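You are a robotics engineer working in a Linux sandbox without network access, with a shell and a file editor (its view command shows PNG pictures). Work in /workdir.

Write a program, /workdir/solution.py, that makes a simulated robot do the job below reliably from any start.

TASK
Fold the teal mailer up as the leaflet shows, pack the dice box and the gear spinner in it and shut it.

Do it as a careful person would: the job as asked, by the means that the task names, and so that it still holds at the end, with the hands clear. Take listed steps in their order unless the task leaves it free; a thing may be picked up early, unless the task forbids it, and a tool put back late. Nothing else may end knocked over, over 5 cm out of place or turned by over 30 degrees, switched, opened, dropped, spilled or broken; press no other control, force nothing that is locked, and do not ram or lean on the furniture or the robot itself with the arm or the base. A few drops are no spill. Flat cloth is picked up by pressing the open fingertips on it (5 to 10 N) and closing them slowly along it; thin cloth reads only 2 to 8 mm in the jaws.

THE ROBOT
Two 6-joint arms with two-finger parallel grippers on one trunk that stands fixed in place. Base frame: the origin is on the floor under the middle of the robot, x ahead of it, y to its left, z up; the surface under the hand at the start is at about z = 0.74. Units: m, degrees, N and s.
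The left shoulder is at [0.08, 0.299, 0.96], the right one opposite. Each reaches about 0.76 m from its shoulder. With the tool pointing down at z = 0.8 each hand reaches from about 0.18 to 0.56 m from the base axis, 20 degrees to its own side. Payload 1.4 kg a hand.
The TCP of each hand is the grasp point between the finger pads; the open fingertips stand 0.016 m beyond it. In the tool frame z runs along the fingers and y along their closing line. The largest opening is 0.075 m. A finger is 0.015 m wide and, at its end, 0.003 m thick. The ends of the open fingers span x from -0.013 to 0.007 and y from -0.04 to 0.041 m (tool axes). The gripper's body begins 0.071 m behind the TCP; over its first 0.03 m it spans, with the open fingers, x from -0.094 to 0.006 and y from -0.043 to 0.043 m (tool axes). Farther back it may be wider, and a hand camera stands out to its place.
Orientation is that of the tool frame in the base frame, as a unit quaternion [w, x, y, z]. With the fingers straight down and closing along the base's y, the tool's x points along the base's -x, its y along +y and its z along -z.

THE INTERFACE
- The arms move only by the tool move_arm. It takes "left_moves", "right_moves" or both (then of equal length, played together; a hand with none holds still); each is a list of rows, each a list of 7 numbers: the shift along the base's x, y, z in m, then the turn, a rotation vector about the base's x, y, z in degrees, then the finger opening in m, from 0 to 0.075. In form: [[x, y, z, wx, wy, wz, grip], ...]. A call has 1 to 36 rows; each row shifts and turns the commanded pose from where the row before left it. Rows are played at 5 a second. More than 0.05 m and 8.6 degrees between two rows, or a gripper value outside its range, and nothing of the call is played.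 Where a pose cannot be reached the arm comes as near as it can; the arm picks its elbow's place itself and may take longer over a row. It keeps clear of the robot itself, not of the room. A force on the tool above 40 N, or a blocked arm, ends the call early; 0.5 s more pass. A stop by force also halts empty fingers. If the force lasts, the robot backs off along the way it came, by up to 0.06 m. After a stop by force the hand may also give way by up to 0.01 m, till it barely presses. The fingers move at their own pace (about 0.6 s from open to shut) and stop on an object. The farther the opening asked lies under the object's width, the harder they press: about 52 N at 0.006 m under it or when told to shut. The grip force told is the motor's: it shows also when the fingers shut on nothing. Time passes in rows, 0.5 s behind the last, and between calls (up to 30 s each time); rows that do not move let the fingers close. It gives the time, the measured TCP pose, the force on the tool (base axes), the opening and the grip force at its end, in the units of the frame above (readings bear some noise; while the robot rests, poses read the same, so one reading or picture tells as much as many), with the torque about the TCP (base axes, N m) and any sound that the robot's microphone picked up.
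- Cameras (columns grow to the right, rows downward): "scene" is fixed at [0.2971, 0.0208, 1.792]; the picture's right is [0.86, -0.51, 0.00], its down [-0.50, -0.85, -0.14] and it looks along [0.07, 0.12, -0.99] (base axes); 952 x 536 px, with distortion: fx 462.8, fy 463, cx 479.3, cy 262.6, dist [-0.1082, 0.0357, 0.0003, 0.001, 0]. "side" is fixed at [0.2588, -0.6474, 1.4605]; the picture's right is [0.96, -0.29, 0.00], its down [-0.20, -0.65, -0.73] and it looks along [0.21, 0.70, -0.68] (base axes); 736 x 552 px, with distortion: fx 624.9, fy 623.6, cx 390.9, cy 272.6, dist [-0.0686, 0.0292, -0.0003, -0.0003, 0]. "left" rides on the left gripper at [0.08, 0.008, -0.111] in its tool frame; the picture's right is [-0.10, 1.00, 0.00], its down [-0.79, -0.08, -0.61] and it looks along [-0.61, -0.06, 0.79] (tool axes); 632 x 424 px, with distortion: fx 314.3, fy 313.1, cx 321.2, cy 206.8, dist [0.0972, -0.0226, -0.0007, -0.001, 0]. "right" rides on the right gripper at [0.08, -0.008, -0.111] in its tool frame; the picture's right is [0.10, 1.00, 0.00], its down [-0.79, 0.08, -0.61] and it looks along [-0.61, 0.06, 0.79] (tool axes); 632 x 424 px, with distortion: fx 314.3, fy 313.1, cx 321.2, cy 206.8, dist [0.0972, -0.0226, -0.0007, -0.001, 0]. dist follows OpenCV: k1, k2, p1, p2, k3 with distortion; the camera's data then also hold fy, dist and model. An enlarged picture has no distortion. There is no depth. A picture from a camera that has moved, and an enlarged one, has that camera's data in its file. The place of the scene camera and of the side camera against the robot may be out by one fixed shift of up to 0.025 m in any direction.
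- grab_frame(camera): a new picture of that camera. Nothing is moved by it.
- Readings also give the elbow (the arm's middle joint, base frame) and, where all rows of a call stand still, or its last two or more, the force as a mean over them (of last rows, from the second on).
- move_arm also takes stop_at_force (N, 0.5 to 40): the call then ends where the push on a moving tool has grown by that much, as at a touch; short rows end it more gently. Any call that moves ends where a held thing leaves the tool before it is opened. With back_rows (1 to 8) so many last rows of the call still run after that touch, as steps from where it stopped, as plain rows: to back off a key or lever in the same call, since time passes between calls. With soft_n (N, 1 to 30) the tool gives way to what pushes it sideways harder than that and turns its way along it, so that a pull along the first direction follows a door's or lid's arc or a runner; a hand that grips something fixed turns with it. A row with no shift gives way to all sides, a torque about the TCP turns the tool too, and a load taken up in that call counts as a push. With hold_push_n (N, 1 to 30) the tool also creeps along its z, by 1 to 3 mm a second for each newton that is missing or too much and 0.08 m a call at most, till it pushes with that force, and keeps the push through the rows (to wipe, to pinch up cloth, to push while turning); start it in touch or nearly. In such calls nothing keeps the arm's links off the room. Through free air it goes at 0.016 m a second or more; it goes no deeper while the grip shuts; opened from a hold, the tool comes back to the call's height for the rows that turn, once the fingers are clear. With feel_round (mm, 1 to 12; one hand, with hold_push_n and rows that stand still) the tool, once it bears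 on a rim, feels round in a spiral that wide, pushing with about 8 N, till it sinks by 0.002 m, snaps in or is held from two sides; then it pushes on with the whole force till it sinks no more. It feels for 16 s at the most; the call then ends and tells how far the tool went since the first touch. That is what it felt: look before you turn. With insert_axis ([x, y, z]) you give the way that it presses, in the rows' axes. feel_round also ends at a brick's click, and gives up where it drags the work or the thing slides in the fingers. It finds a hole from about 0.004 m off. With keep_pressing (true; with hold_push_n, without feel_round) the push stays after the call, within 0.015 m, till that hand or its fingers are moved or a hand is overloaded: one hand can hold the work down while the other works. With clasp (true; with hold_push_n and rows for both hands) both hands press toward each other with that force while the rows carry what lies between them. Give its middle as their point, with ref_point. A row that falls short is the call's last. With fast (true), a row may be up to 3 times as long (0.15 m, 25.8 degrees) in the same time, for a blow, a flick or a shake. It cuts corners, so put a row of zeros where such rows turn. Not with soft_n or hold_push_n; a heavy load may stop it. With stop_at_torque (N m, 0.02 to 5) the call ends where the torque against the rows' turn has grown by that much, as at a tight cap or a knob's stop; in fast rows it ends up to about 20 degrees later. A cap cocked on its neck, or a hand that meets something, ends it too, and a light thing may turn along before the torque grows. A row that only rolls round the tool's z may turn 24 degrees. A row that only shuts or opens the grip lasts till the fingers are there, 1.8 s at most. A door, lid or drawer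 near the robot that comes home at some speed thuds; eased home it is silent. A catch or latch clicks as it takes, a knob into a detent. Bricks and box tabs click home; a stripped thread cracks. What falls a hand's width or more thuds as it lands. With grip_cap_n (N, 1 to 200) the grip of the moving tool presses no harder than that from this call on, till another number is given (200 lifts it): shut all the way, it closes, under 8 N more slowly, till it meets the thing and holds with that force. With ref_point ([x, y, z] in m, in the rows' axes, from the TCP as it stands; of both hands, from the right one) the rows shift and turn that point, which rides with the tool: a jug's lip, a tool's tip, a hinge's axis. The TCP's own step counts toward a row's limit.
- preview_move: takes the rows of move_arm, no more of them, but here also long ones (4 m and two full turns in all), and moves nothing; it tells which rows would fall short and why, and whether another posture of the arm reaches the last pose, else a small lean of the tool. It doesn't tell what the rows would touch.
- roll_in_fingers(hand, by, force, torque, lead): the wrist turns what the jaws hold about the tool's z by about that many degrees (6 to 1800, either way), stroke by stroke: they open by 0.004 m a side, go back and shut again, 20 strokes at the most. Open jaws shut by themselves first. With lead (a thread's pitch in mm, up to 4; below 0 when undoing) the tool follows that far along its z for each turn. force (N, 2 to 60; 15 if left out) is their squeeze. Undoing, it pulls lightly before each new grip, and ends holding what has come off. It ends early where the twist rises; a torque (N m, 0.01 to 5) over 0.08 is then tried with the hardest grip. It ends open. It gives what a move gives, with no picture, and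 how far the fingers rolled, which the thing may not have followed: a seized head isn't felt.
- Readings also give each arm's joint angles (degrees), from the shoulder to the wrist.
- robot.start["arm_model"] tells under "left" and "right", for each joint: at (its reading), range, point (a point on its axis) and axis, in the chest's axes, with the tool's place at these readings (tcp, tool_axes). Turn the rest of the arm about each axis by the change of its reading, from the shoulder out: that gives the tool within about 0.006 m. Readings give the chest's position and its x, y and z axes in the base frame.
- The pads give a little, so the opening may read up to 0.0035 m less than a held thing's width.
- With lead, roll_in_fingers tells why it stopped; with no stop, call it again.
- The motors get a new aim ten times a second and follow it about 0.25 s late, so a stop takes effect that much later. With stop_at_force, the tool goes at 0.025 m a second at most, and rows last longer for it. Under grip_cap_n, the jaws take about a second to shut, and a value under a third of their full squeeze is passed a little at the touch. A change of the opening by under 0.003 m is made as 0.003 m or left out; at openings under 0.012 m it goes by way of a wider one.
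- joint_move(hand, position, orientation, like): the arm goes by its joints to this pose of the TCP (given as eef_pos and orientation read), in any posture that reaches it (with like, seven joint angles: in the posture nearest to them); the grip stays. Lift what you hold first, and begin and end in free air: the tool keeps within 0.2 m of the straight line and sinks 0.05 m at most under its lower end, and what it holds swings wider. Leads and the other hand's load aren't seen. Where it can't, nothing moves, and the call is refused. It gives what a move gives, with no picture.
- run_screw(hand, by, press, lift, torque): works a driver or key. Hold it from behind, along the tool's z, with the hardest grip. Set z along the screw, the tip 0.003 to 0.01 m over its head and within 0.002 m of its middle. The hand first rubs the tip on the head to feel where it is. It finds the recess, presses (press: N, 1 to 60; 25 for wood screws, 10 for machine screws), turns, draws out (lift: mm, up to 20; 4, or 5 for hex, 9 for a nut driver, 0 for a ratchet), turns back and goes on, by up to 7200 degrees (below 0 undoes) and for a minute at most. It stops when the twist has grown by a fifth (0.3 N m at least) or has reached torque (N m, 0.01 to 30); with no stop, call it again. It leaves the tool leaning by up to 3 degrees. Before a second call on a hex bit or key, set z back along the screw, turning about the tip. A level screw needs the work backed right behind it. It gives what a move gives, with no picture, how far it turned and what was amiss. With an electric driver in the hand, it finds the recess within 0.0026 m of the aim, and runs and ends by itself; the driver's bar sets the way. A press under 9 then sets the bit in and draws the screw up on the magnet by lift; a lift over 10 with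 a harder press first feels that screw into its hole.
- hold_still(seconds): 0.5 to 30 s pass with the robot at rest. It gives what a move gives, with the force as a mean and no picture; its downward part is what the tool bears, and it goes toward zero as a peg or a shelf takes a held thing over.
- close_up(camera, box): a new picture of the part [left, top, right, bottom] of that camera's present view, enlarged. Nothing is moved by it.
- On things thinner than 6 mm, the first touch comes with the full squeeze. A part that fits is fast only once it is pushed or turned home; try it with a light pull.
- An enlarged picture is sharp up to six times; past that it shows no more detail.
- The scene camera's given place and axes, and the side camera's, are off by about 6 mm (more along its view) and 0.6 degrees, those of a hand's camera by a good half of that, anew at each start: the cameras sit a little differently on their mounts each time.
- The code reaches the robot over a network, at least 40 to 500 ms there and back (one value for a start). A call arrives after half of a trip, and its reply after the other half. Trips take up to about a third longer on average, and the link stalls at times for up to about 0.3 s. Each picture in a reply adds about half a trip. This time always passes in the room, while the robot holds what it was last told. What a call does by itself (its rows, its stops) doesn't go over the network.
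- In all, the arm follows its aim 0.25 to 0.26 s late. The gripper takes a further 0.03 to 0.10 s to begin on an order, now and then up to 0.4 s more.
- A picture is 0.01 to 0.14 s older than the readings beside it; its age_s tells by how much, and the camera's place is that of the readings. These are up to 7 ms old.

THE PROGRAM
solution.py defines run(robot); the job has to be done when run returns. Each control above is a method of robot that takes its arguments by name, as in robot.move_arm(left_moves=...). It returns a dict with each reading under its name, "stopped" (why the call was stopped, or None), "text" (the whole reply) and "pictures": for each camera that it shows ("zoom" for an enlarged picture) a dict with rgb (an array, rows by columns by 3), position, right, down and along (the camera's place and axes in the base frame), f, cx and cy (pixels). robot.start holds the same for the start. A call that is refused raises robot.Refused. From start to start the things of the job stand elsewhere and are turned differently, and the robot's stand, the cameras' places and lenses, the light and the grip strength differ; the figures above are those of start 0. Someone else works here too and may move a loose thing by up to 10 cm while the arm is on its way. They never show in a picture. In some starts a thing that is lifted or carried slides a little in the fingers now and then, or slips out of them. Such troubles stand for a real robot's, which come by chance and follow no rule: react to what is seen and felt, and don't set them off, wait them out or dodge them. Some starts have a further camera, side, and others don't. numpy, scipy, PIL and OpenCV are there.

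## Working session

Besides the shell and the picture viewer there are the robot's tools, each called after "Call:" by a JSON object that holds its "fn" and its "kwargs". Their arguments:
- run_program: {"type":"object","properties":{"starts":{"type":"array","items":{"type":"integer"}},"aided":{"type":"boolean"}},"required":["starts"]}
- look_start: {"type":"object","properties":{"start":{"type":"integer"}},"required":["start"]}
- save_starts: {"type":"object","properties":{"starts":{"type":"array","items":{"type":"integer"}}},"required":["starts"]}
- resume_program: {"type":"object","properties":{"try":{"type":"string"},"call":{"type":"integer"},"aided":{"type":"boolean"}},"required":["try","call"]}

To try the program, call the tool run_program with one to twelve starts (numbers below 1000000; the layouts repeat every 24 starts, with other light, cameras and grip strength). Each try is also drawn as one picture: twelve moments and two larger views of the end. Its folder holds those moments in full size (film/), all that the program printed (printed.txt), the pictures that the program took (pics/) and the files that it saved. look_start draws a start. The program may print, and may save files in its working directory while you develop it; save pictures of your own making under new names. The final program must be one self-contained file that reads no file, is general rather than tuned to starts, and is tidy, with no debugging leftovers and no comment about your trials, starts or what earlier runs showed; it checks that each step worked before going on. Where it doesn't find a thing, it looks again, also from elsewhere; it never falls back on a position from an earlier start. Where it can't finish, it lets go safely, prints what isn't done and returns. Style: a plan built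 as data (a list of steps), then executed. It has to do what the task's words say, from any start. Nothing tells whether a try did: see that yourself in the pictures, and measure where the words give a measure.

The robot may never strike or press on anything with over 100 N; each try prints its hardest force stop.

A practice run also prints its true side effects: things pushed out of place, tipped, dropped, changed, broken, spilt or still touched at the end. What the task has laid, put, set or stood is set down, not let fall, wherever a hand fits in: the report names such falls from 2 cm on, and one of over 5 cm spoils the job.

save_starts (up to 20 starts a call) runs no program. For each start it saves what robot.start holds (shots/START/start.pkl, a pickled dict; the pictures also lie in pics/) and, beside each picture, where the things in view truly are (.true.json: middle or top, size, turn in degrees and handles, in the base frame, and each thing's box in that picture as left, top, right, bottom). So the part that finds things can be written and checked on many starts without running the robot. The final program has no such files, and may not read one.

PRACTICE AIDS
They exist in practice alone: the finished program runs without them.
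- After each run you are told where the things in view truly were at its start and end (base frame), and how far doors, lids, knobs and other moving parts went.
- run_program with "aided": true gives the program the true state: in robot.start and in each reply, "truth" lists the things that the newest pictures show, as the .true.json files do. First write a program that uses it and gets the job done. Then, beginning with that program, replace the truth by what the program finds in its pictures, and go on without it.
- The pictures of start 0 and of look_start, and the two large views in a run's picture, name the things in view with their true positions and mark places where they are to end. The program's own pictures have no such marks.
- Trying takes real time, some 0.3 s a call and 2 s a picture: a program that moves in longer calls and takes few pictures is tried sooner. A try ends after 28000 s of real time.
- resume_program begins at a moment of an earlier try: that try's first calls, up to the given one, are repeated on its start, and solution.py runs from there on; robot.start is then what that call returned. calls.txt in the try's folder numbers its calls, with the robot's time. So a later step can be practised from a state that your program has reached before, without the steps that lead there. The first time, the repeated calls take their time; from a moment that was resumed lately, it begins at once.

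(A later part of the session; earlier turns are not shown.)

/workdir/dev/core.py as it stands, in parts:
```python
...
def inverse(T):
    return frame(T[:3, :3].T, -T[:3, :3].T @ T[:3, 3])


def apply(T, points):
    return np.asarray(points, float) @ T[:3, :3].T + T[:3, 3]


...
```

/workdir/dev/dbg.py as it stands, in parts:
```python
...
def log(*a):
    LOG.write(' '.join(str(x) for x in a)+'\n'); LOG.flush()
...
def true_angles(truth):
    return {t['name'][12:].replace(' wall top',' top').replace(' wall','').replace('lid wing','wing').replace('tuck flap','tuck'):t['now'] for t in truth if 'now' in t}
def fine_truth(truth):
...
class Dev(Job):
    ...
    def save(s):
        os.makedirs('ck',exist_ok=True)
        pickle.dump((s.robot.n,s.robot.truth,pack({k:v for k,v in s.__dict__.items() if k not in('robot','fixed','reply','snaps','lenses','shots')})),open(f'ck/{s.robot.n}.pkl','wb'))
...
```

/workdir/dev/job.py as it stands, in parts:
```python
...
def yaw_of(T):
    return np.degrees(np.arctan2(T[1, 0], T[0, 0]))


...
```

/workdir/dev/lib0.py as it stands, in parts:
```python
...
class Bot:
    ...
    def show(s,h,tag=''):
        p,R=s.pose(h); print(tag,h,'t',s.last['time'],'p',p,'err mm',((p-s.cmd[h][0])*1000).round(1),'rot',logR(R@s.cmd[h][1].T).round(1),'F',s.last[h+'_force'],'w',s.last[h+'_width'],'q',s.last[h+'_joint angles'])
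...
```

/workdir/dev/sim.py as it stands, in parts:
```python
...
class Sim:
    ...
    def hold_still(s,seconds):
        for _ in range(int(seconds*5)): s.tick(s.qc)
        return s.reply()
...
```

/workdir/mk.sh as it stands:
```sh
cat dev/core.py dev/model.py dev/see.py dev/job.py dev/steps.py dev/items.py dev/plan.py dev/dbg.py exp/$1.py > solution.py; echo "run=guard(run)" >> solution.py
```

Call:
{"fn": "run_program", "kwargs": {"starts": [111,113,114,116,128,134]}}

```text
start 111: the program ran to its end; ended at 1297 s after 582 calls; force stops 0; side effects: none; picture: runs/097_start111/film.png
truly, at the start (base frame, m): teal mailer middle [0.321, -0.051, 0.741], turned -64.0 degrees; dice box middle [0.353, -0.302, 0.749], turned -34.0 degrees; teal mailer inside top [0.324, -0.05, 0.743], turned -64.0 degrees; gear spinner middle [0.441, 0.219, 0.748], turned 166.0 degrees; teal mailer left back ear middle [0.348, 0.076, 0.741], turned to 0.0 degrees (shut 90.0, open 0.0); teal mailer right front ear middle [0.293, -0.179, 0.741], turned to -0.0 degrees (shut 90.0, open 0.0); teal mailer right wall top middle [0.386, -0.184, 0.741], turned to -0.0 degrees (shut 90.0, open 0.0); teal mailer right outer wall middle [0.371, -0.154, 0.741], turned to -0.0 degrees (shut 90.0, open 0.0); teal mailer right inner wall middle [0.4, -0.214, 0.741], turned to -0.0 degrees (shut 90.0, open 0.0); teal mailer left outer wall middle [0.271, 0.051, 0.741], turned to -0.0 degrees (shut 90.0, open 0.0); teal mailer left wall top middle [0.256, 0.082, 0.741], turned to -0.0 degrees (shut 90.0, open 0.0); teal mailer left inner wall middle [0.242, 0.111, 0.741], turned to -0.0 degrees (shut 90.0, open 0.0); teal mailer left lid wing middle [0.426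, 0.104, 0.741], turned to 0.0 degrees (shut 90.0, open 0.0); teal mailer back wall middle [0.395, -0.015, 0.741], turned to -0.0 degrees (shut 90.0, open 0.0); teal mailer right back ear middle [0.438, -0.108, 0.741], turned to 0.0 degrees (shut 90.0, open 0.0); teal mailer front wall middle [0.247, -0.087, 0.741], turned to 0.0 degrees (shut 90.0, open 0.0)
truly, at the end (base frame, m): teal mailer middle [0.418, -0.014, 0.741], turned -87.0 degrees; dice box middle [0.426, -0.04, 0.752], turned 3.0 degrees; teal mailer inside top [0.422, -0.014, 0.743], turned -87.0 degrees; gear spinner middle [0.422, 0.009, 0.751], turned 156.0 degrees; teal mailer left wall top middle [0.414, 0.066, 0.802], turned to 93.4 degrees (shut 90.0, open 0.0); teal mailer right wall top middle [0.422, -0.094, 0.802], turned to 94.7 degrees (shut 90.0, open 0.0); teal mailer left front ear middle [0.385, 0.065, 0.771], turned to 89.5 degrees (shut 90.0, open 0.0); teal mailer left outer wall middle [0.414, 0.069, 0.772], turned to 89.6 degrees (shut 90.0, open 0.0); teal mailer right front ear middle [0.393, -0.095, 0.771], turned to 89.5 degrees (shut 90.0, open 0.0); teal mailer left inner wall middle [0.414, 0.062, 0.772], turned to 85.9 degrees (shut 90.0, open 0.0); teal mailer left lid wing middle [0.416, 0.054, 0.778], turned to 100.2 degrees (shut 90.0, open 0.0); teal mailer right outer wall middle [0.422, -0.097, 0.772], turned to 89.6 degrees (shut 90.0, open 0.0); teal mailer left back ear middle [0.442, 0.068, 0.77], turned to 89.5 degrees (shut 90.0, open 0.0); teal mailer right lid wing middle [0.423, -0.082, 0.778], turned to 100.6 degrees (shut 90.0, open 0.0); teal mailer right inner wall middle [0.422, -0.09, 0.772], turned to 84.6 degrees (shut 90.0, open 0.0); teal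 mailer right back ear middle [0.45, -0.093, 0.77], turned to 89.5 degrees (shut 90.0, open 0.0)
truly, parts that move: teal mailer left back ear turns from 90 (shut) to 0 (open) degrees: 0 at the start, -1.2 to 166.9 on the way, 89.5 at the end; teal mailer right front ear turns from 90 (shut) to 0 (open) degrees: -0 at the start, -15 to 165.1 on the way, 89.5 at the end; teal mailer right wall top turns from 90 (shut) to 0 (open) degrees: -0 at the start, -0.4 to 97 on the way, 94.7 at the end; teal mailer right outer wall turns from 90 (shut) to 0 (open) degrees: -0 at the start, -0.1 to 103.8 on the way, 89.6 at the end; teal mailer right inner wall turns from 90 (shut) to 0 (open) degrees: -0 at the start, -0.3 to 109.6 on the way, 84.6 at the end; teal mailer left outer wall turns from 90 (shut) to 0 (open) degrees: -0 at the start, -0.1 to 90.4 on the way, 89.6 at the end; teal mailer left wall top turns from 90 (shut) to 0 (open) degrees: -0 at the start, -0 to 98.3 on the way, 93.4 at the end; teal mailer left inner wall turns from 90 (shut) to 0 (open) degrees: -0 at the start, -0.3 to 109 on the way, 85.9 at the end
0 s: find the flat mailer
99 s: set the gear spinner aside
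123 s: set the dice box aside
149 s: turn the flat mailer toward the hands
165 s: turn the flat mailer toward the hands
180 s: turn the flat mailer toward the hands
194 s: turn the flat mailer toward the hands
210 s: tip a wing up
233 s: fold the back wall up
294 s: slide the mailer clear of the table's edge
312 s: tip the front wall up
334 s: fold the front wall up
388 s: draw the mailer to where both hands reach it
408 s: fold the left ears in
466 s: fold the right ears in
536 s: tip the right wall up
565 s: tip the right wall up
590 s: fold the right wall up
637 s: push the front wall upright
681 s: roll the right wall in
725 s: press the right wall's tab into its slot
758 s: tip the left wall up
795 s: tip the left wall up
822 s: fold the left wall up
870 s: roll the left wall in
930 s: press the left wall's tab into its slot
967 s: pack the gear spinner
1011 s: pack the dice box
1044 s: slide the gear spinner clear of the lid's flaps
1072 s: fold the right wing
1123 s: fold the left wing
1172 s: fold the tuck flap
1211 s: shut the lid
1257 s: press the lid home
The mailer is folded, packed and shut.

start 113: the program ran to its end; ended at 1187 s after 609 calls; force stops 0; side effects: none; picture: runs/097_start113/film.png
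truly, at the start (base frame, m): teal mailer middle [0.516, -0.051, 0.741], turned 23.0 degrees; dice box middle [0.625, -0.344, 0.749], turned -138.0 degrees; teal mailer inside top [0.514, -0.047, 0.743], turned 23.0 degrees; gear spinner middle [0.529, 0.267, 0.748], turned 42.0 degrees; teal mailer tuck flap middle [0.424, 0.17, 0.741], turned to -0.0 degrees (shut 90.0, open 0.0); teal mailer lid middle [0.453, 0.099, 0.741], turned to -0.0 degrees (shut 90.0, open 0.0); teal mailer left lid wing middle [0.366, 0.063, 0.741], turned to 0.0 degrees (shut 90.0, open 0.0)
truly, at the end (base frame, m): teal mailer middle [0.42, -0.001, 0.741], turned -89.0 degrees; dice box middle [0.423, -0.028, 0.752], turned -179.0 degrees; teal mailer inside top [0.424, -0.001, 0.743], turned -89.0 degrees; gear spinner middle [0.435, 0.024, 0.751], turned 2.0 degrees; teal mailer left wall top middle [0.419, 0.079, 0.802], turned to 93.4 degrees (shut 90.0, open 0.0); teal mailer right wall top middle [0.421, -0.081, 0.802], turned to 94.6 degrees (shut 90.0, open 0.0); teal mailer left front ear middle [0.39, 0.079, 0.771], turned to 89.5 degrees (shut 90.0, open 0.0); teal mailer left outer wall middle [0.419, 0.082, 0.772], turned to 89.6 degrees (shut 90.0, open 0.0); teal mailer right front ear middle [0.392, -0.082, 0.771], turned to 89.5 degrees (shut 90.0, open 0.0); teal mailer right outer wall middle [0.421, -0.085, 0.772], turned to 89.6 degrees (shut 90.0, open 0.0); teal mailer left lid wing middle [0.421, 0.067, 0.778], turned to 99.7 degrees (shut 90.0, open 0.0); teal mailer left inner wall middle [0.419, 0.075, 0.772], turned to 85.9 degrees (shut 90.0, open 0.0); teal mailer right inner wall middle [0.421, -0.078, 0.772], turned to 84.7 degrees (shut 90.0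, open 0.0); teal mailer right lid wing middle [0.422, -0.069, 0.778], turned to 99.7 degrees (shut 90.0, open 0.0); teal mailer left back ear middle [0.448, 0.079, 0.77], turned to 89.5 degrees (shut 90.0, open 0.0); teal mailer right back ear middle [0.449, -0.081, 0.77], turned to 89.5 degrees (shut 90.0, open 0.0)
truly, parts that move: teal mailer tuck flap turns from 90 (shut) to 0 (open) degrees: -0 at the start, -0 to 114 on the way, 88.1 at the end; teal mailer lid turns from 90 (shut) to 0 (open) degrees: -0 at the start, -43.1 to 91.5 on the way, 91.5 at the end; teal mailer left lid wing turns from 90 (shut) to 0 (open) degrees: 0 at the start, 0 to 172 on the way, 99.7 at the end; teal mailer left front ear turns from 90 (shut) to 0 (open) degrees: -0 at the start, -18.7 to 168.7 on the way, 89.5 at the end; teal mailer left inner wall turns from 90 (shut) to 0 (open) degrees: -0 at the start, -0.2 to 108.7 on the way, 85.9 at the end; teal mailer left wall top turns from 90 (shut) to 0 (open) degrees: -0 at the start, -0 to 98.3 on the way, 93.4 at the end; teal mailer left back ear turns from 90 (shut) to 0 (open) degrees: 0 at the start, -1 to 165.6 on the way, 89.5 at the end; teal mailer back wall turns from 90 (shut) to 0 (open) degrees: -0 at the start, -0 to 135 on the way, 91.2 at the end
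0 s: find the flat mailer
81 s: set the gear spinner aside
100 s: set the dice box aside
120 s: turn the flat mailer toward the hands
135 s: turn the flat mailer toward the hands
148 s: turn the flat mailer toward the hands
161 s: turn the flat mailer toward the hands
175 s: turn the flat mailer toward the hands
187 s: tip a wing up
208 s: fold the back wall up
265 s: slide the mailer clear of the table's edge
281 s: tip the front wall up
300 s: fold the front wall up
348 s: draw the mailer to where both hands reach it
366 s: fold the left ears in
418 s: fold the right ears in
479 s: tip the right wall up
504 s: fold the right wall up
544 s: push the front wall upright
584 s: roll the right wall in
634 s: press the right wall's tab into its slot
663 s: press the right wall's tab into its slot
695 s: draw the mailer to where both hands reach it
716 s: tip the left wall up
735 s: tip the left wall up
758 s: fold the left wall up
802 s: roll the left wall in
854 s: press the left wall's tab into its slot
888 s: pack the gear spinner
926 s: pack the dice box
959 s: slide the gear spinner clear of the lid's flaps
983 s: fold the right wing
1028 s: fold the left wing
1071 s: fold the tuck flap
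1108 s: shut the lid
1148 s: press the lid home
The mailer is folded, packed and shut.

start 114: the program ran to its end; ended at 1140 s after 578 calls; force stops 0; side effects: none; picture: runs/097_start114/film.png
truly, at the start (base frame, m): teal mailer middle [0.456, -0.049, 0.741], turned -95.0 degrees; dice box middle [0.411, -0.341, 0.749], turned 29.0 degrees; teal mailer inside top [0.46, -0.049, 0.743], turned -95.0 degrees; gear spinner middle [0.363, 0.268, 0.748], turned 172.0 degrees; teal mailer right front ear middle [0.367, -0.144, 0.741], turned to -0.0 degrees (shut 90.0, open 0.0); teal mailer right wall top middle [0.443, -0.196, 0.741], turned to -0.0 degrees (shut 90.0, open 0.0); teal mailer right outer wall middle [0.446, -0.162, 0.741], turned to -0.0 degrees (shut 90.0, open 0.0); teal mailer right inner wall middle [0.44, -0.229, 0.741], turned to -0.0 degrees (shut 90.0, open 0.0); teal mailer front wall middle [0.375, -0.042, 0.741], turned to 0.0 degrees (shut 90.0, open 0.0); teal mailer right back ear middle [0.527, -0.158, 0.741], turned to 0.0 degrees (shut 90.0, open 0.0); teal mailer left front ear middle [0.385, 0.06, 0.741], turned to -0.0 degrees (shut 90.0, open 0.0); teal mailer back wall middle [0.538, -0.056, 0.741], turned to -0.0 degrees (shut 90.0, open 0.0); teal mailer left outer wall middle [0.467, 0.065, 0.741], turned to -0.0 degrees (shut 90.0, open 0.0); teal mailer left wall top middle [0.47, 0.098, 0.741], turned to -0.0 degrees (shut 90.0, open 0.0); teal mailer right lid wing middle [0.61, -0.157, 0.741], turned to 0.0 degrees (shut 90.0, open 0.0); teal mailer left inner wall middle [0.473, 0.131, 0.741], turned to -0.0 degrees (shut 90.0, open 0.0)
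truly, at the end (base frame, m): teal mailer middle [0.429, -0.013, 0.741], turned -88.0 degrees; dice box middle [0.435, -0.037, 0.752], turned 2.0 degrees; teal mailer inside top [0.433, -0.013, 0.743], turned -88.0 degrees; teal mailer right wall top middle [0.432, -0.093, 0.802], turned to 93.1 degrees (shut 90.0, open 0.0); teal mailer left wall top middle [0.426, 0.067, 0.802], turned to 93.1 degrees (shut 90.0, open 0.0); teal mailer right front ear middle [0.403, -0.094, 0.771], turned to 89.6 degrees (shut 90.0, open 0.0); teal mailer right outer wall middle [0.432, -0.097, 0.772], turned to 89.6 degrees (shut 90.0, open 0.0); teal mailer right lid wing middle [0.433, -0.081, 0.778], turned to 100.4 degrees (shut 90.0, open 0.0); teal mailer right inner wall middle [0.432, -0.09, 0.772], turned to 86.2 degrees (shut 90.0, open 0.0); teal mailer left front ear middle [0.397, 0.066, 0.771], turned to 89.4 degrees (shut 90.0, open 0.0); teal mailer left outer wall middle [0.426, 0.07, 0.772], turned to 89.6 degrees (shut 90.0, open 0.0); teal mailer left inner wall middle [0.427, 0.063, 0.772], turned to 86.2 degrees (shut 90.0, open 0.0); teal mailer left lid wing middle [0.428, 0.055, 0.778], turned to 100.0 degrees (shut 90.0, open 0.0); teal mailer right back ear middle [0.46, -0.092, 0.77], turned to 89.5 degrees (shut 90.0, open 0.0); teal mailer left back ear middle [0.455, 0.068, 0.77], turned to 89.5 degrees (shut 90.0, open 0.0); teal mailer lid middle [0.43, -0.013, 0.8], turned to 91.5 degrees (shut 90.0, open 0.0)
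truly, parts that move: teal mailer right front ear turns from 90 (shut) to 0 (open) degrees: -0 at the start, -18 to 162.7 on the way, 89.6 at the end; teal mailer right wall top turns from 90 (shut) to 0 (open) degrees: -0 at the start, -0.6 to 97.3 on the way, 93.1 at the end; teal mailer right outer wall turns from 90 (shut) to 0 (open) degrees: -0 at the start, -0.1 to 102.5 on the way, 89.6 at the end; teal mailer right inner wall turns from 90 (shut) to 0 (open) degrees: -0 at the start, -0 to 109.3 on the way, 86.2 at the end; teal mailer front wall turns from 90 (shut) to 0 (open) degrees: 0 at the start, 0 to 142.8 on the way, 89.2 at the end; teal mailer right back ear turns from 90 (shut) to 0 (open) degrees: 0 at the start, 0 to 160.1 on the way, 89.5 at the end; teal mailer left front ear turns from 90 (shut) to 0 (open) degrees: -0 at the start, -18 to 168.3 on the way, 89.4 at the end; teal mailer back wall turns from 90 (shut) to 0 (open) degrees: -0 at the start, -0 to 127.5 on the way, 91.2 at the end
0 s: find the flat mailer
91 s: set the gear spinner aside
112 s: set the dice box aside
135 s: turn the flat mailer toward the hands
149 s: turn the flat mailer toward the hands
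162 s: turn the flat mailer toward the hands
175 s: turn the flat mailer toward the hands
188 s: tip a wing up
210 s: fold the back wall up
269 s: slide the mailer clear of the table's edge
286 s: tip the front wall up
306 s: fold the front wall up
362 s: draw the mailer to where both hands reach it
380 s: fold the left ears in
434 s: fold the right ears in
495 s: tip the right wall up
522 s: tip the right wall up
541 s: fold the right wall up
584 s: push the front wall upright
624 s: roll the right wall in
667 s: press the right wall's tab into its slot
697 s: tip the left wall up
724 s: fold the left wall up
767 s: roll the left wall in
817 s: press the left wall's tab into its slot
844 s: pack the gear spinner
881 s: pack the dice box
909 s: slide the gear spinner clear of the lid's flaps
932 s: fold the right wing
979 s: fold the left wing
1026 s: fold the tuck flap
1061 s: shut the lid
1104 s: press the lid home
The mailer is folded, packed and shut.

start 116: the program ran to its end; ended at 992 s after 552 calls; force stops 0; side effects: none; picture: runs/097_start116/film.png
truly, at the start (base frame, m): teal mailer middle [0.337, -0.017, 0.741], turned -85.0 degrees; dice box middle [0.276, -0.355, 0.749], turned 45.0 degrees; teal mailer inside top [0.341, -0.016, 0.743], turned -85.0 degrees; gear spinner middle [0.428, 0.367, 0.748], turned 6.0 degrees; teal mailer left inner wall middle [0.322, 0.164, 0.741], turned to -0.0 degrees (shut 90.0, open 0.0); teal mailer left wall top middle [0.325, 0.131, 0.741], turned to -0.0 degrees (shut 90.0, open 0.0); teal mailer left outer wall middle [0.328, 0.097, 0.741], turned to -0.0 degrees (shut 90.0, open 0.0); teal mailer left front ear middle [0.248, 0.079, 0.741], turned to -0.0 degrees (shut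 90.0, open 0.0); teal mailer right front ear middle [0.265, -0.125, 0.741], turned to -0.0 degrees (shut 90.0, open 0.0); teal mailer right wall top middle [0.349, -0.164, 0.741], turned to -0.0 degrees (shut 90.0, open 0.0); teal mailer left back ear middle [0.409, 0.092, 0.741], turned to 0.0 degrees (shut 90.0, open 0.0); teal mailer right outer wall middle [0.346, -0.13, 0.741], turned to -0.0 degrees (shut 90.0, open 0.0); teal mailer right inner wall middle [0.351, -0.197, 0.741], turned to -0.0 degrees (shut 90.0, open 0.0); teal mailer front wall middle [0.255, -0.023, 0.741], turned to 0.0 degrees (shut 90.0, open 0.0); teal mailer right back ear middle [0.425, -0.112, 0.741], turned to 0.0 degrees (shut 90.0, open 0.0); teal mailer left lid wing middle [0.491, 0.09, 0.741], turned to 0.0 degrees (shut 90.0, open 0.0)
truly, at the end (base frame, m): teal mailer middle [0.427, -0.01, 0.741], turned -91.0 degrees; dice box middle [0.411, -0.468, 0.749], turned -2.0 degrees; teal mailer inside top [0.431, -0.01, 0.743], turned -91.0 degrees; gear spinner middle [0.437, 0.018, 0.751], turned -36.0 degrees; teal mailer left lid wing middle [0.487, 0.083, 0.852], turned to 6.4 degrees (shut 90.0, open 0.0); teal mailer right lid wing middle [0.486, -0.105, 0.852], turned to 0.0 degrees (shut 90.0, open 0.0); teal mailer left wall top middle [0.428, 0.071, 0.802], turned to 94.1 degrees (shut 90.0, open 0.0); teal mailer right wall top middle [0.425, -0.09, 0.802], turned to 93.4 degrees (shut 90.0, open 0.0); teal mailer tuck flap middle [0.502, -0.011, 0.927], turned to 0.1 degrees (shut 90.0, open 0.0); teal mailer left front ear middle [0.399, 0.071, 0.771], turned to 89.4 degrees (shut 90.0, open 0.0); teal mailer right front ear middle [0.396, -0.089, 0.771],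 turned to 89.4 degrees (shut 90.0, open 0.0); teal mailer left outer wall middle [0.428, 0.074, 0.772], turned to 89.6 degrees (shut 90.0, open 0.0); teal mailer right outer wall middle [0.425, -0.093, 0.772], turned to 89.6 degrees (shut 90.0, open 0.0); teal mailer left inner wall middle [0.428, 0.067, 0.772], turned to 85.2 degrees (shut 90.0, open 0.0); teal mailer right inner wall middle [0.425, -0.086, 0.772], turned to 86.0 degrees (shut 90.0, open 0.0); teal mailer left back ear middle [0.457, 0.07, 0.771], turned to 89.4 degrees (shut 90.0, open 0.0)
truly, parts that move: teal mailer left inner wall turns from 90 (shut) to 0 (open) degrees: -0 at the start, -0.1 to 105.6 on the way, 85.2 at the end; teal mailer left wall top turns from 90 (shut) to 0 (open) degrees: -0 at the start, -0 to 98.5 on the way, 94.1 at the end; teal mailer left outer wall turns from 90 (shut) to 0 (open) degrees: -0 at the start, -0.1 to 90.4 on the way, 89.6 at the end; teal mailer left front ear turns from 90 (shut) to 0 (open) degrees: -0 at the start, -14.5 to 166.4 on the way, 89.4 at the end; teal mailer right front ear turns from 90 (shut) to 0 (open) degrees: -0 at the start, -14.5 to 165 on the way, 89.4 at the end; teal mailer right wall top turns from 90 (shut) to 0 (open) degrees: -0 at the start, -0 to 97.2 on the way, 93.4 at the end; teal mailer left back ear turns from 90 (shut) to 0 (open) degrees: 0 at the start, -2.4 to 162 on the way, 89.4 at the end; teal mailer right outer wall turns from 90 (shut) to 0 (open) degrees: -0 at the start, -0.1 to 103.5 on the way, 89.6 at the end
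0 s: find the flat mailer
82 s: set the gear spinner aside
100 s: set the dice box aside
118 s: turn the flat mailer toward the hands
130 s: turn the flat mailer toward the hands
143 s: turn the flat mailer toward the hands
155 s: tip a wing up
174 s: fold the back wall up
230 s: slide the mailer clear of the table's edge
245 s: tip the front wall up
264 s: fold the front wall up
311 s: draw the mailer to where both hands reach it
328 s: fold the left ears in
377 s: fold the right ears in
436 s: tip the right wall up
457 s: tip the right wall up
477 s: fold the right wall up
517 s: push the front wall upright
557 s: roll the right wall in
597 s: press the right wall's tab into its slot
626 s: tip the left wall up
658 s: fold the left wall up
699 s: roll the left wall in
753 s: press the left wall's tab into its slot
782 s: pack the gear spinner
823 s: pack the dice box
  broken off: the dice box has met something
855 s: pack the dice box
  broken off: the dice box has met something
885 s: pack the dice box
  broken off: the dice box has met something
914 s: pack the dice box
  broken off: the dice box has met something
944 s: draw the mailer to where both hands reach it
959 s: pack the dice box
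  broken off: the dice box has met something
Not done: pack the dice box; slide the gear spinner clear of the lid's flaps; slide the dice box clear of the lid's flaps; fold the right wing; fold the left wing; fold the tuck flap; shut the lid; press the lid home

start 128: the program ran to its end; ended at 1110 s after 567 calls; force stops 0; side effects: none; picture: runs/097_start128/film.png
truly, at the start (base frame, m): teal mailer middle [0.357, 0.067, 0.741], turned -69.0 degrees; dice box middle [0.428, -0.211, 0.749], turned 52.0 degrees; teal mailer inside top [0.36, 0.068, 0.743], turned -69.0 degrees; gear spinner middle [0.301, 0.348, 0.748], turned 7.0 degrees; teal mailer left wall top middle [0.304, 0.205, 0.741], turned to -0.0 degrees (shut 90.0, open 0.0); teal mailer left inner wall middle [0.293, 0.236, 0.741], turned to -0.0 degrees (shut 90.0, open 0.0); teal mailer left outer wall middle [0.316, 0.174, 0.741], turned to -0.0 degrees (shut 90.0, open 0.0); teal mailer right front ear middle [0.318, -0.057, 0.741], turned to -0.0 degrees (shut 90.0, open 0.0); teal mailer left back ear middle [0.396, 0.191, 0.741], turned to 0.0 degrees (shut 90.0, open 0.0); teal mailer front wall middle [0.28, 0.038, 0.741], turned to 0.0 degrees (shut 90.0, open 0.0); teal mailer left front ear middle [0.245, 0.134, 0.741], turned to -0.0 degrees (shut 90.0, open 0.0); teal mailer right outer wall middle [0.397, -0.04, 0.741], turned to -0.0 degrees (shut 90.0, open 0.0); teal mailer left lid wing middle [0.475, 0.213, 0.741], turned to 0.0 degrees (shut 90.0, open 0.0); teal mailer right wall top middle [0.409, -0.071, 0.741], turned to -0.0 degrees (shut 90.0, open 0.0); teal mailer back wall middle [0.434, 0.096, 0.741], turned to -0.0 degrees (shut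 90.0, open 0.0); teal mailer right inner wall middle [0.421, -0.102, 0.741], turned to -0.0 degrees (shut 90.0, open 0.0)
truly, at the end (base frame, m): teal mailer middle [0.415, -0.018, 0.741], turned -89.0 degrees; dice box middle [0.422, -0.043, 0.752], turned 0.0 degrees; teal mailer inside top [0.419, -0.018, 0.743], turned -89.0 degrees; gear spinner middle [0.421, 0.007, 0.751], turned -70.0 degrees; teal mailer right wall top middle [0.415, -0.098, 0.802], turned to 94.7 degrees (shut 90.0, open 0.0); teal mailer left wall top middle [0.414, 0.063, 0.802], turned to 93.3 degrees (shut 90.0, open 0.0); teal mailer right front ear middle [0.386, -0.098, 0.771], turned to 89.5 degrees (shut 90.0, open 0.0); teal mailer right outer wall middle [0.415, -0.101, 0.772], turned to 89.6 degrees (shut 90.0, open 0.0); teal mailer right lid wing middle [0.417, -0.086, 0.778], turned to 100.2 degrees (shut 90.0, open 0.0); teal mailer right inner wall middle [0.415, -0.094, 0.772], turned to 84.6 degrees (shut 90.0, open 0.0); teal mailer left front ear middle [0.385, 0.062, 0.771], turned to 89.5 degrees (shut 90.0, open 0.0); teal mailer left outer wall middle [0.414, 0.066, 0.772], turned to 89.6 degrees (shut 90.0, open 0.0); teal mailer right back ear middle [0.444, -0.097, 0.77], turned to 89.5 degrees (shut 90.0, open 0.0); teal mailer left inner wall middle [0.414, 0.059, 0.772], turned to 86.1 degrees (shut 90.0, open 0.0); teal mailer left lid wing middle [0.415, 0.05, 0.778], turned to 100.1 degrees (shut 90.0, open 0.0); teal mailer left back ear middle [0.442, 0.063, 0.77], turned to 89.5 degrees (shut 90.0, open 0.0)
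truly, parts that move: teal mailer left wall top turns from 90 (shut) to 0 (open) degrees: -0 at the start, -0.3 to 98.5 on the way, 93.3 at the end; teal mailer left inner wall turns from 90 (shut) to 0 (open) degrees: -0 at the start, -0 to 108.1 on the way, 86.1 at the end; teal mailer left outer wall turns from 90 (shut) to 0 (open) degrees: -0 at the start, -0.1 to 90.4 on the way, 89.6 at the end; teal mailer right front ear turns from 90 (shut) to 0 (open) degrees: -0 at the start, -17.5 to 166.5 on the way, 89.5 at the end; teal mailer left back ear turns from 90 (shut) to 0 (open) degrees: 0 at the start, -5 to 168.4 on the way, 89.5 at the end; teal mailer front wall turns from 90 (shut) to 0 (open) degrees: 0 at the start, 0 to 142.6 on the way, 89.2 at the end; teal mailer left front ear turns from 90 (shut) to 0 (open) degrees: -0 at the start, -17.5 to 166.7 on the way, 89.5 at the end; teal mailer right outer wall turns from 90 (shut) to 0 (open) degrees: -0 at the start, -0.1 to 101.8 on the way, 89.6 at the end
0 s: find the flat mailer
76 s: set the gear spinner aside
98 s: set the dice box aside
117 s: turn the flat mailer toward the hands
130 s: turn the flat mailer toward the hands
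142 s: tip a wing up
162 s: fold the back wall up
217 s: slide the mailer clear of the table's edge
233 s: tip the front wall up
252 s: fold the front wall up
297 s: fold the front wall up
348 s: draw the mailer to where both hands reach it
370 s: fold the left ears in
421 s: fold the right ears in
481 s: tip the right wall up
508 s: fold the right wall up
547 s: push the front wall upright
590 s: roll the right wall in
629 s: press the right wall's tab into its slot
658 s: tip the left wall up
691 s: fold the left wall up
733 s: roll the left wall in
785 s: press the left wall's tab into its slot
819 s: pack the gear spinner
858 s: pack the dice box
885 s: slide the gear spinner clear of the lid's flaps
908 s: fold the right wing
953 s: fold the left wing
999 s: fold the tuck flap
1036 s: shut the lid
1072 s: press the lid home
The mailer is folded, packed and shut.

start 134: the program ran to its end; ended at 1125 s after 600 calls; force stops 0; side effects: none; picture: runs/097_start134/film.png
truly, at the start (base frame, m): teal mailer middle [0.452, 0.11, 0.741], turned -114.0 degrees; dice box middle [0.598, -0.221, 0.749], turned -111.0 degrees; teal mailer inside top [0.455, 0.109, 0.743], turned -114.0 degrees; gear spinner middle [0.632, 0.317, 0.748], turned -5.0 degrees; teal mailer left front ear middle [0.419, 0.237, 0.741], turned to -0.0 degrees (shut 90.0, open 0.0); teal mailer right inner wall middle [0.379, -0.055, 0.741], turned to -0.0 degrees (shut 90.0, open 0.0); teal mailer left inner wall middle [0.525, 0.276, 0.741], turned to -0.0 degrees (shut 90.0, open 0.0)
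truly, at the end (base frame, m): teal mailer middle [0.421, -0.001, 0.741], turned -89.0 degrees; dice box middle [0.426, -0.026, 0.752], turned -177.0 degrees; teal mailer inside top [0.425, -0.001, 0.743], turned -89.0 degrees; gear spinner middle [0.424, 0.023, 0.751], turned -22.0 degrees; teal mailer left wall top middle [0.42, 0.079, 0.802], turned to 93.2 degrees (shut 90.0, open 0.0); teal mailer right wall top middle [0.423, -0.082, 0.802], turned to 94.1 degrees (shut 90.0, open 0.0); teal mailer left front ear middle [0.391, 0.078, 0.771], turned to 89.4 degrees (shut 90.0, open 0.0); teal mailer left outer wall middle [0.42, 0.082, 0.772], turned to 89.6 degrees (shut 90.0, open 0.0); teal mailer right front ear middle [0.393, -0.082, 0.771], turned to 89.4 degrees (shut 90.0, open 0.0); teal mailer left inner wall middle [0.42, 0.075, 0.772], turned to 86.1 degrees (shut 90.0, open 0.0); teal mailer left lid wing middle [0.421, 0.067, 0.778], turned to 99.5 degrees (shut 90.0, open 0.0); teal mailer right outer wall middle [0.423, -0.085, 0.772], turned to 89.6 degrees (shut 90.0, open 0.0); teal mailer right inner wall middle [0.423, -0.078, 0.772], turned to 85.2 degrees (shut 90.0, open 0.0); teal mailer right lid wing middle [0.424, -0.069, 0.778], turned to 100.2 degrees (shut 90.0, open 0.0); teal mailer left back ear middle [0.448, 0.079, 0.77], turned to 89.5 degrees (shut 90.0, open 0.0); teal mailer right back ear middle [0.451, -0.081, 0.77], turned to 89.5 degrees (shut 90.0, open 0.0)
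truly, parts that move: teal mailer left front ear turns from 90 (shut) to 0 (open) degrees: -0 at the start, -10.1 to 163.7 on the way, 89.4 at the end; teal mailer right inner wall turns from 90 (shut) to 0 (open) degrees: -0 at the start, -0.3 to 109.9 on the way, 85.2 at the end; teal mailer left inner wall turns from 90 (shut) to 0 (open) degrees: -0 at the start, -0.2 to 107.2 on the way, 86.1 at the end; teal mailer left wall top turns from 90 (shut) to 0 (open) degrees: -0 at the start, -0.5 to 98.3 on the way, 93.2 at the end; teal mailer left outer wall turns from 90 (shut) to 0 (open) degrees: -0 at the start, -0.1 to 90.4 on the way, 89.6 at the end; teal mailer front wall turns from 90 (shut) to 0 (open) degrees: 0 at the start, 0 to 139.7 on the way, 89.3 at the end; teal mailer right front ear turns from 90 (shut) to 0 (open) degrees: -0 at the start, -10.1 to 159.3 on the way, 89.4 at the end; teal mailer right outer wall turns from 90 (shut) to 0 (open) degrees: -0 at the start, -0.1 to 102.9 on the way, 89.6 at the end
0 s: find the flat mailer
75 s: set the gear spinner aside
94 s: set the dice box aside
112 s: turn the flat mailer toward the hands
125 s: turn the flat mailer toward the hands
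138 s: turn the flat mailer toward the hands
150 s: tip a wing up
170 s: fold the back wall up
224 s: slide the mailer clear of the table's edge
239 s: tip the front wall up
257 s: fold the front wall up
305 s: draw the mailer to where both hands reach it
322 s: fold the left ears in
371 s: fold the right ears in
431 s: tip the right wall up
459 s: tip the right wall up
482 s: fold the right wall up
524 s: push the front wall upright
568 s: roll the right wall in
613 s: press the right wall's tab into its slot
642 s: tip the left wall up
672 s: tip the left wall up
694 s: fold the left wall up
736 s: roll the left wall in
788 s: press the left wall's tab into its slot
817 s: pack the gear spinner
  broken off: the gear spinner has slipped from the fingers
851 s: pack the gear spinner
876 s: draw the mailer to where both hands reach it
889 s: pack the dice box
912 s: slide the gear spinner clear of the lid's flaps
933 s: fold the right wing
975 s: fold the left wing
1019 s: fold the tuck flap
1051 s: shut the lid
1094 s: press the lid home
The mailer is folded, packed and shut.
```

```bash
cd /workdir && cat dev/items.py | sed -n 95,268p; awk '$2>820 && $2<886' runs/097_start116/calls.txt | cut -c1-160 | tr '\n' ';'
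```

```text
            whole &= first_hit(stack, view.pose[:3, 3], view.on_level(view.project(np.c_[spots[farthest] + 4 * MM * ways, np.full(len(ways), top)]), top + 0.012)) > 1

            def misses(p):
                corners = apply(frame(turn([0, 0, p[2]]), [p[0] * MM, p[1] * MM, z]), self.corners)
                miss = ((view.on_level(view.project(corners), top)[:, :2] @ ways.T).max(0) - reach) / MM
                return np.where(whole, miss, np.minimum(miss, 0))

            middle = (spots.min(0) + spots.max(0)) / 2 / MM
            best = min((least_squares(misses, [*middle, yaw], loss="cauchy", diff_step=1e-4) for yaw in ((45,) if self.round else (30, 90, 150))), key=lambda r: r.cost)
            if (np.abs(best.fun[whole]) < 2.5).sum() >= 15:
                return frame(turn([0, 0, best.x[2]]), [*best.x[:2] * MM, z])
        return None


DICE = Item("dice box", [(-42, -23), (42, -23), (42, 23), (-42, 23)], 18, lambda r, g, b: np.minimum(b - g, 3 * (r - g)) / (b + g + 12), 0.06)
SPINNER = Item("gear spinner", [26 * np.array(cos_sin(a)) for a in range(0, 360, 15)], 16, lambda r, g, b: np.minimum(r - g, r - b) / (r + g + 12), 0.16)
ITEM = {1: DICE, -1: SPINNER}


def sight_item(job, item, camera, near):
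    """Its pose in an enlarged picture of the place, which is kept as where it was last seen."""
    view = job.look(camera, near + 0.09 * np.array([(1, 0, 0), (-1, 0, 0), (0, 1, 0), (0, -1, 0)]))
    job.places[item.name] = item.fit(view, panel_stack(job.pose, job.angles), TABLE + CARD * is_inside(job, near))
    return job.places[item.name]


def is_inside(job, place):
    return bool((np.abs(apply(inverse(job.pose), place)[:2]) < [0.07, 0.05]).all())


def find_item(job, item):
    """Where it was last seen; failing that, look for it from above and with the hands' cameras, the hands at one place after another."""
    for hands in (None, *ASIDE):
        if job.places.get(item.name) is None and hands:
            job.travel(hands)
        for camera in job.lenses:
            if job.places.get(item.name) is not None:
                return job.places[item.name]
            view = job.look(camera)
            for hull in item.blobs(view, TABLE)[:4]:
                middle = view.on_level(hull, TABLE).mean(0)
                if 0.15 < middle[0] < 0.8 and abs(middle[1]) < 0.7 and sight_item(job, item, camera, middle) is not None:
                    return job.places[item.name]
    raise Trouble(f"the {item.name} is not to be seen")


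def holding(pose, yaw, pitch, back=0, up=0, **more):
    """The waypoint that has a thing at pose between the fingers, or lies so many mm back along the fingers and up from there."""
    R = tool(yaw, 0, pitch)
    place = pose[:3, 3] / MM + [0, 0, 4 + up] + 5 * np.array([*cos_sin(yaw), 0]) - back * R[:, 2]
    return at(place, R, CORNER, **more)


def pick(job, side, item, pitches):
    """Take hold of it; gives the hand's yaw and pitch."""
    arm, pose = job.arms[HAND[side]], find_item(job, item)
    for _ in range(6):
        home = np.degrees(np.arctan2(*(arm.points[0] - pose[:3, 3])[1::-1]))
        yaws = home + np.array([0, 30, -30, 60, -60]) if item.round else yaw_of(pose) + np.array([0, 180])
        yaws = sorted(yaws, key=lambda yaw: -cos_sin(yaw - home)[0])
        grasps = ((yaw, pitch) for pitch in pitches for yaw in yaws if job.reaches(arm.side, [holding(pose, yaw, pitch, back).pose for back in (65, 0)]))
        yaw, pitch = next(grasps, (None, None))
        if yaw is None:
            toward = np.array([0.4, -0.3 * side, TABLE]) - pose[:3, 3]
            drag(job, {side: [apply(pose, [0, 0, item.height * MM]) + t * toward / np.linalg.norm(toward) for t in np.linspace(0, 0.09, 7)]})
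            seen = job.places[item.name] = None
        else:
            job.move({arm.side: [holding(pose, yaw, pitch, 65, grip=75)]}, 0.25)
            seen = sight_item(job, item, arm.side, pose[:3, 3])
        if seen is None:
            job.travel(LOOKOUT)
            pose = find_item(job, item)
            continue
        moved, pose = np.linalg.norm(gap(seen, pose)[:2]), seen
        swivel = 0 if item.round else (yaw_of(seen) - yaw + 90) % 180 - 90
        job.note(f"{item.name} moved {moved / MM:.1f} {swivel:.1f} grasp {yaw:.0f} {pitch}")
        if moved < 0.015 and abs(swivel) < 12:
            job.move({arm.side: [holding(pose, yaw + swivel, pitch, 25), holding(pose, yaw + swivel, pitch)]}, 0.08)
            job.move({arm.side: [stay(0, rows=2)]}, grip_cap_n=15)
            if abs(arm.width / MM - item.width + 1) < 4.5:
                job.places[item.name], job.held[side] = None, pitch
                bring(job, side, [holding(pose, yaw + swivel, pitch, up=16)], 0.08)
                return yaw + swivel, pitch
            job.move({arm.side: [stay(75, rows=3), holding(pose, yaw + swivel, pitch, 65)]})
    raise Trouble(f"the {item.name} cannot be taken hold of")


def bring(job, side, ways, speed):
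    arm, item = job.arms[HAND[side]], ITEM[side]
    if not job.move({arm.side: ways}, speed) or arm.width / MM < item.width - 8:
        raise Trouble(f"the {item.name} has slipped from the fingers")
    if job.lag(arm.side)[2] < -8 * MM or np.linalg.norm(job.lag(arm.side)) > 15 * MM:
        raise Trouble(f"the {item.name} has met something")


def set_down(job, side, spot, yaw, opening):
    hand, pitch = HAND[side], job.held[side]
    job.move({hand: [holding(spot, yaw, pitch, up=2), holding(spot, yaw, pitch, force=(0, 0, -2), rows=3)]}, 0.05)
    job.note("down")
    job.move({hand: [stay(opening, rows=4), holding(spot, yaw, pitch, up=30)]}, 0.08)
    del job.held[side]


def set_aside(job, side, ways):
    """Take what the hand holds along these ways and on to its place at the side."""
    spot, pitch = lying(0.42, -0.46 * side, 0), job.held[side]
    bring(job, side, [*ways, holding(spot, 180, pitch, up=16)], 0.15)
    set_down(job, side, spot, 180, 75)
    job.move({HAND[side]: [holding(spot, 180, pitch, 65)]})
    sight_item(job, ITEM[side], HAND[side], spot[:3, 3])


def park(job, side):
    """Set a thing down out of the way of the folding."""
    yaw, pitch = pick(job, side, ITEM[side], (-20, -5, -32, -42, 12))
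    x, y, _ = job.arms[HAND[side]].pose[:3, 3]
    set_aside(job, side, [holding(lying(max(x, 0.37), y, 0), yaw, pitch, up=16)])


def pack(job, side):
    """Set a thing down in the mailer: the spinner is then pushed to its side, the dice box stands against the back wall, clear of the tuck's way."""
    _, pitch = pick(job, side, ITEM[side], (-30, -24))
    yaw = yaw_of(job.pose) - 90
    beside, above, spot = (job.pose @ frame(None, np.array([x * side, y, 2.7]) * MM) for x, y in ((200, -10), (22, 4), (22, 7)))
    far = bool(job.where(side)[0] > 200)
    bring(job, side, [holding(beside, yaw, pitch, up=16) if far else Way(frame(None, (0, 0, 0.065)) @ job.arms[HAND[side]].pose)], 0.15)
    bring(job, side, [holding(beside, yaw, pitch, up=76)] * far + [holding(above, yaw, pitch, up=76)], 0.15)
    job.note("above")
    for height in (42, 5):
        bring(job, side, [holding(spot, yaw, pitch, up=height)], 0.06)
    set_down(job, side, spot, yaw, ITEM[side].width + 4)
    if ITEM[side] is SPINNER:
        lean = tool(-90, 0, -30)
        job.do({side: [at((-20, 4, 36), lean, grip=0), at((-20, 4, 10), lean), at((12, 4, 10), lean), at((3, 4, 40), lean), at((0, 0, 100), lean)]}, 0.06)
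    else:
        job.move({HAND[side]: [holding(above, yaw, pitch, up=100)]})
    job.places.clear()
    job.note("packed")


def settle(job, side):
    """Slide a packed thing by its top to where the lid's wings and tuck pass it."""
    item, lean = ITEM[side], tool(-90, 0, -30)
    x, y, _ = apply(inverse(job.pose), find_item(job, item)[:3, 3]) / MM
    start, end = np.array([x * side, y, item.height + 2.7]), np.array([min(x * side, 24), max(y, 5), item.height + 2.7])
    press_side(job, -side)
    job.do({side: [at(start + [0, 0, 85], lean, CORNER, 0), at(start + [0, 0, 8], lean, CORNER)]})
    job.do({side: [at(start, lean, CORNER), stay(force=(0, 0, -3), point=CORNER, rows=2)]}, 0.05)
    ahead = (end - start) / (np.linalg.norm(end - start) + 1e-6)
    for force in (1, 2.5, 4, 5.5, 7):
        job.do({side: [at(end, lean, CORNER, force=force * ahead - [0, 0, 3], rows=4)]}, 0.05)
        job.note("slid")
        if (end - job.where(side, CORNER)) @ ahead < 5:
            break
    job.do({side: [stay(point=CORNER, rows=2), at(end + [0, 0, 85], lean, CORNER), REST]})
    unpress_side(job, -side)
    job.places.clear()


def is_parked(job, side):
    x, y, _ = find_item(job, ITEM[side])[:3, 3]
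    return x > 0.2 and abs(y) > 0.43


def is_packed(job, side):
    x, y, _ = apply(inverse(job.pose), find_item(job, ITEM[side])[:3, 3]) / MM
    job.note(f"item at {x:.0f} {y:.0f}")
    return abs(x) < 55 and abs(y) < 30


def is_settled(job, side):
    corners = apply(inverse(job.pose) @ find_item(job, ITEM[side]), ITEM[side].corners) / MM
    job.note(f"item reaches {np.abs(corners[:, 0]).max():.0f} {corners[:, 1].min():.0f}")
    return np.abs(corners[:, 0]).max() < 56 and corners[:, 1].min() > -44
435 820.4 s move_arm;436 823.0 s move_arm;437 823.0 s close_up;438 823.2 s close_up;439 823.3 s close_up;440 825.6 s grab_frame;441 825.7 s close_up;442 825.9 s grab_frame;443 826.1 s close_up;444 826.2 s grab_frame;445 826.3 s close_up;446 826.5 s preview_move;447 829.1 s move_arm;448 829.2 s close_up;449 829.5 s preview_move;450 830.2 s move_arm;451 830.3 s close_up;452 832.0 s move_arm;453 835.0 s move_arm;454 835.8 s move_arm;455 838.2 s move_arm;456 840.6 s move_arm;457 842.0 s move_arm;458 843.4 s move_arm;459 847.8 s move_arm;460 849.4 s move_arm;461 851.2 s move_arm;462 852.2 s move_arm;463 852.3 s close_up;464 855.0 s move_arm;465 855.0 s close_up;466 855.2 s close_up;467 855.3 s close_up;468 857.5 s preview_move;469 860.1 s move_arm;470 860.2 s close_up;471 861.9 s move_arm;472 864.9 s move_arm;473 865.7 s move_arm;474 868.1 s move_arm;475 870.5 s move_arm;476 871.7 s move_arm;477 873.1 s move_arm;478 877.5 s move_arm;479 879.1 s move_arm;480 881.0 s move_arm;481 882.0 s move_arm;482 882.0 s close_up;483 884.7 s move_arm;484 884.8 s close_up;485 885.0 s close_up;486 885.1 s close_up;
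```

View /workdir/runs/097_start116/film.png

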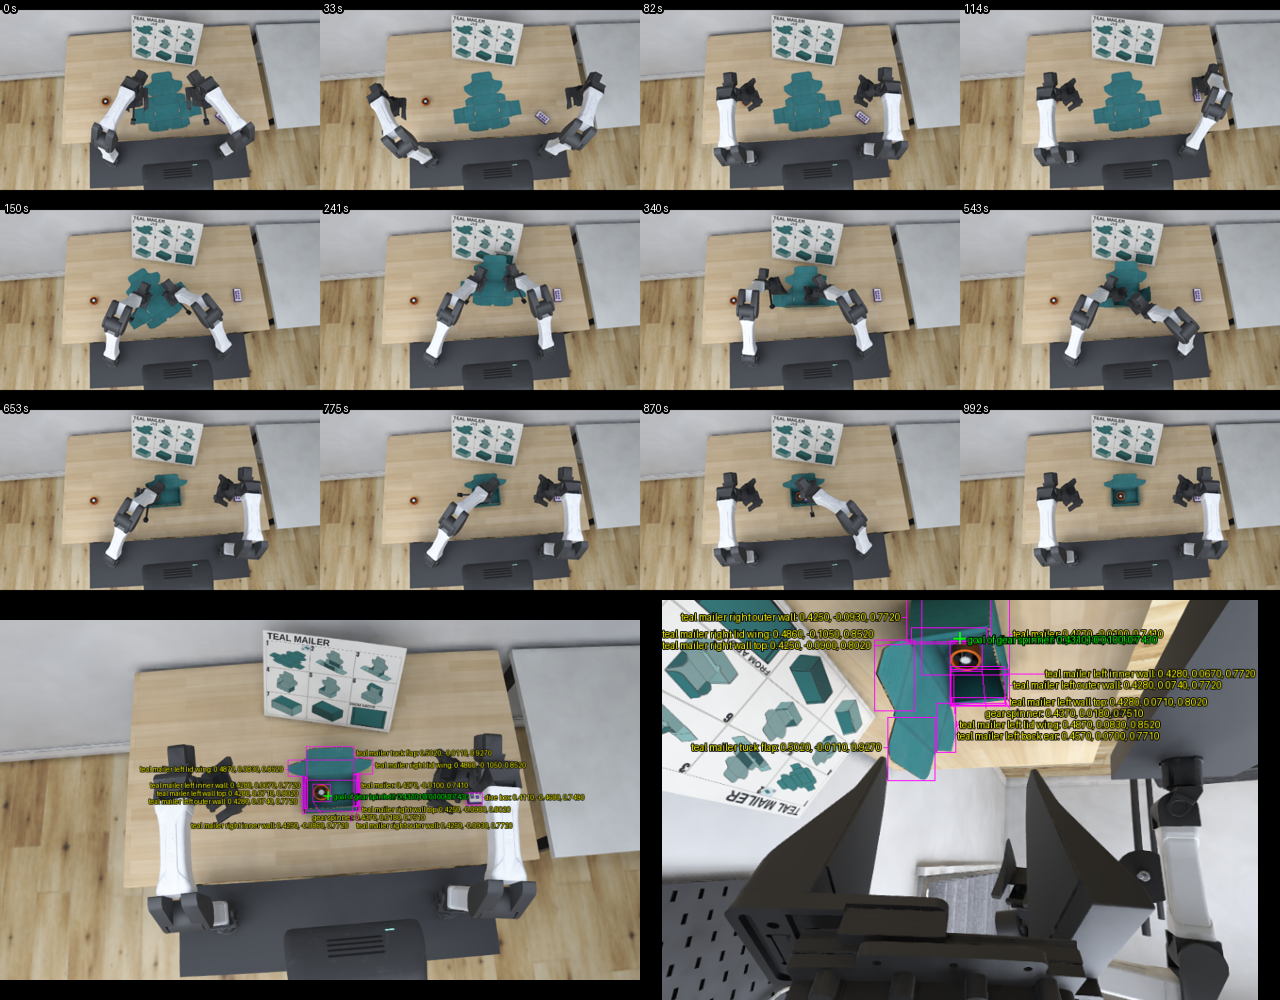

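```bash
cd /workdir && cat > exp/g6.py <<'E'
def run(robot):
    r=robot.hold_still(seconds=0.5); t=[]
    for c in ('scene','right','left'):
        g=robot.grab_frame(camera=c); t+=g['truth']; Image.fromarray(g['pictures'][c]['rgb']).save(f'v_{c}.png')
    log(show(true_angles(t))); T=fine_truth(t); log(T[:2,3],yaw_of(T))
    for x in t:
        if x['name'] in('dice box','gear spinner'): log(x['name'],(apply(inverse(T),np.array(x['centre']))*1000).round(1),x['yaw'],x['tilt'],x['size'])
    for h in ('left','right'): log(h,apply(inverse(T),np.array(r[h+'_eef_pos']))*1000,r[h+'_force'],r[h+'_width'])
E
sh mk.sh g6; awk '$2>781 && $2<824' runs/097_start116/calls.txt | cut -c1-60 | tr '\n' ';'
```

```text
419 782.3 s move_arm;420 782.4 s close_up;421 782.5 s close_up;422 782.7 s close_up;423 796.7 s preview_move;424 799.9 s move_arm;425 800.0 s close_up;426 801.7 s move_arm;427 804.5 s move_arm;428 805.2 s move_arm;429 807.6 s move_arm;430 810.0 s move_arm;431 811.2 s move_arm;432 812.6 s move_arm;433 814.0 s move_arm;434 815.9 s move_arm;435 820.4 s move_arm;436 823.0 s move_arm;437 823.0 s close_up;438 823.2 s close_up;439 823.3 s close_up;
```

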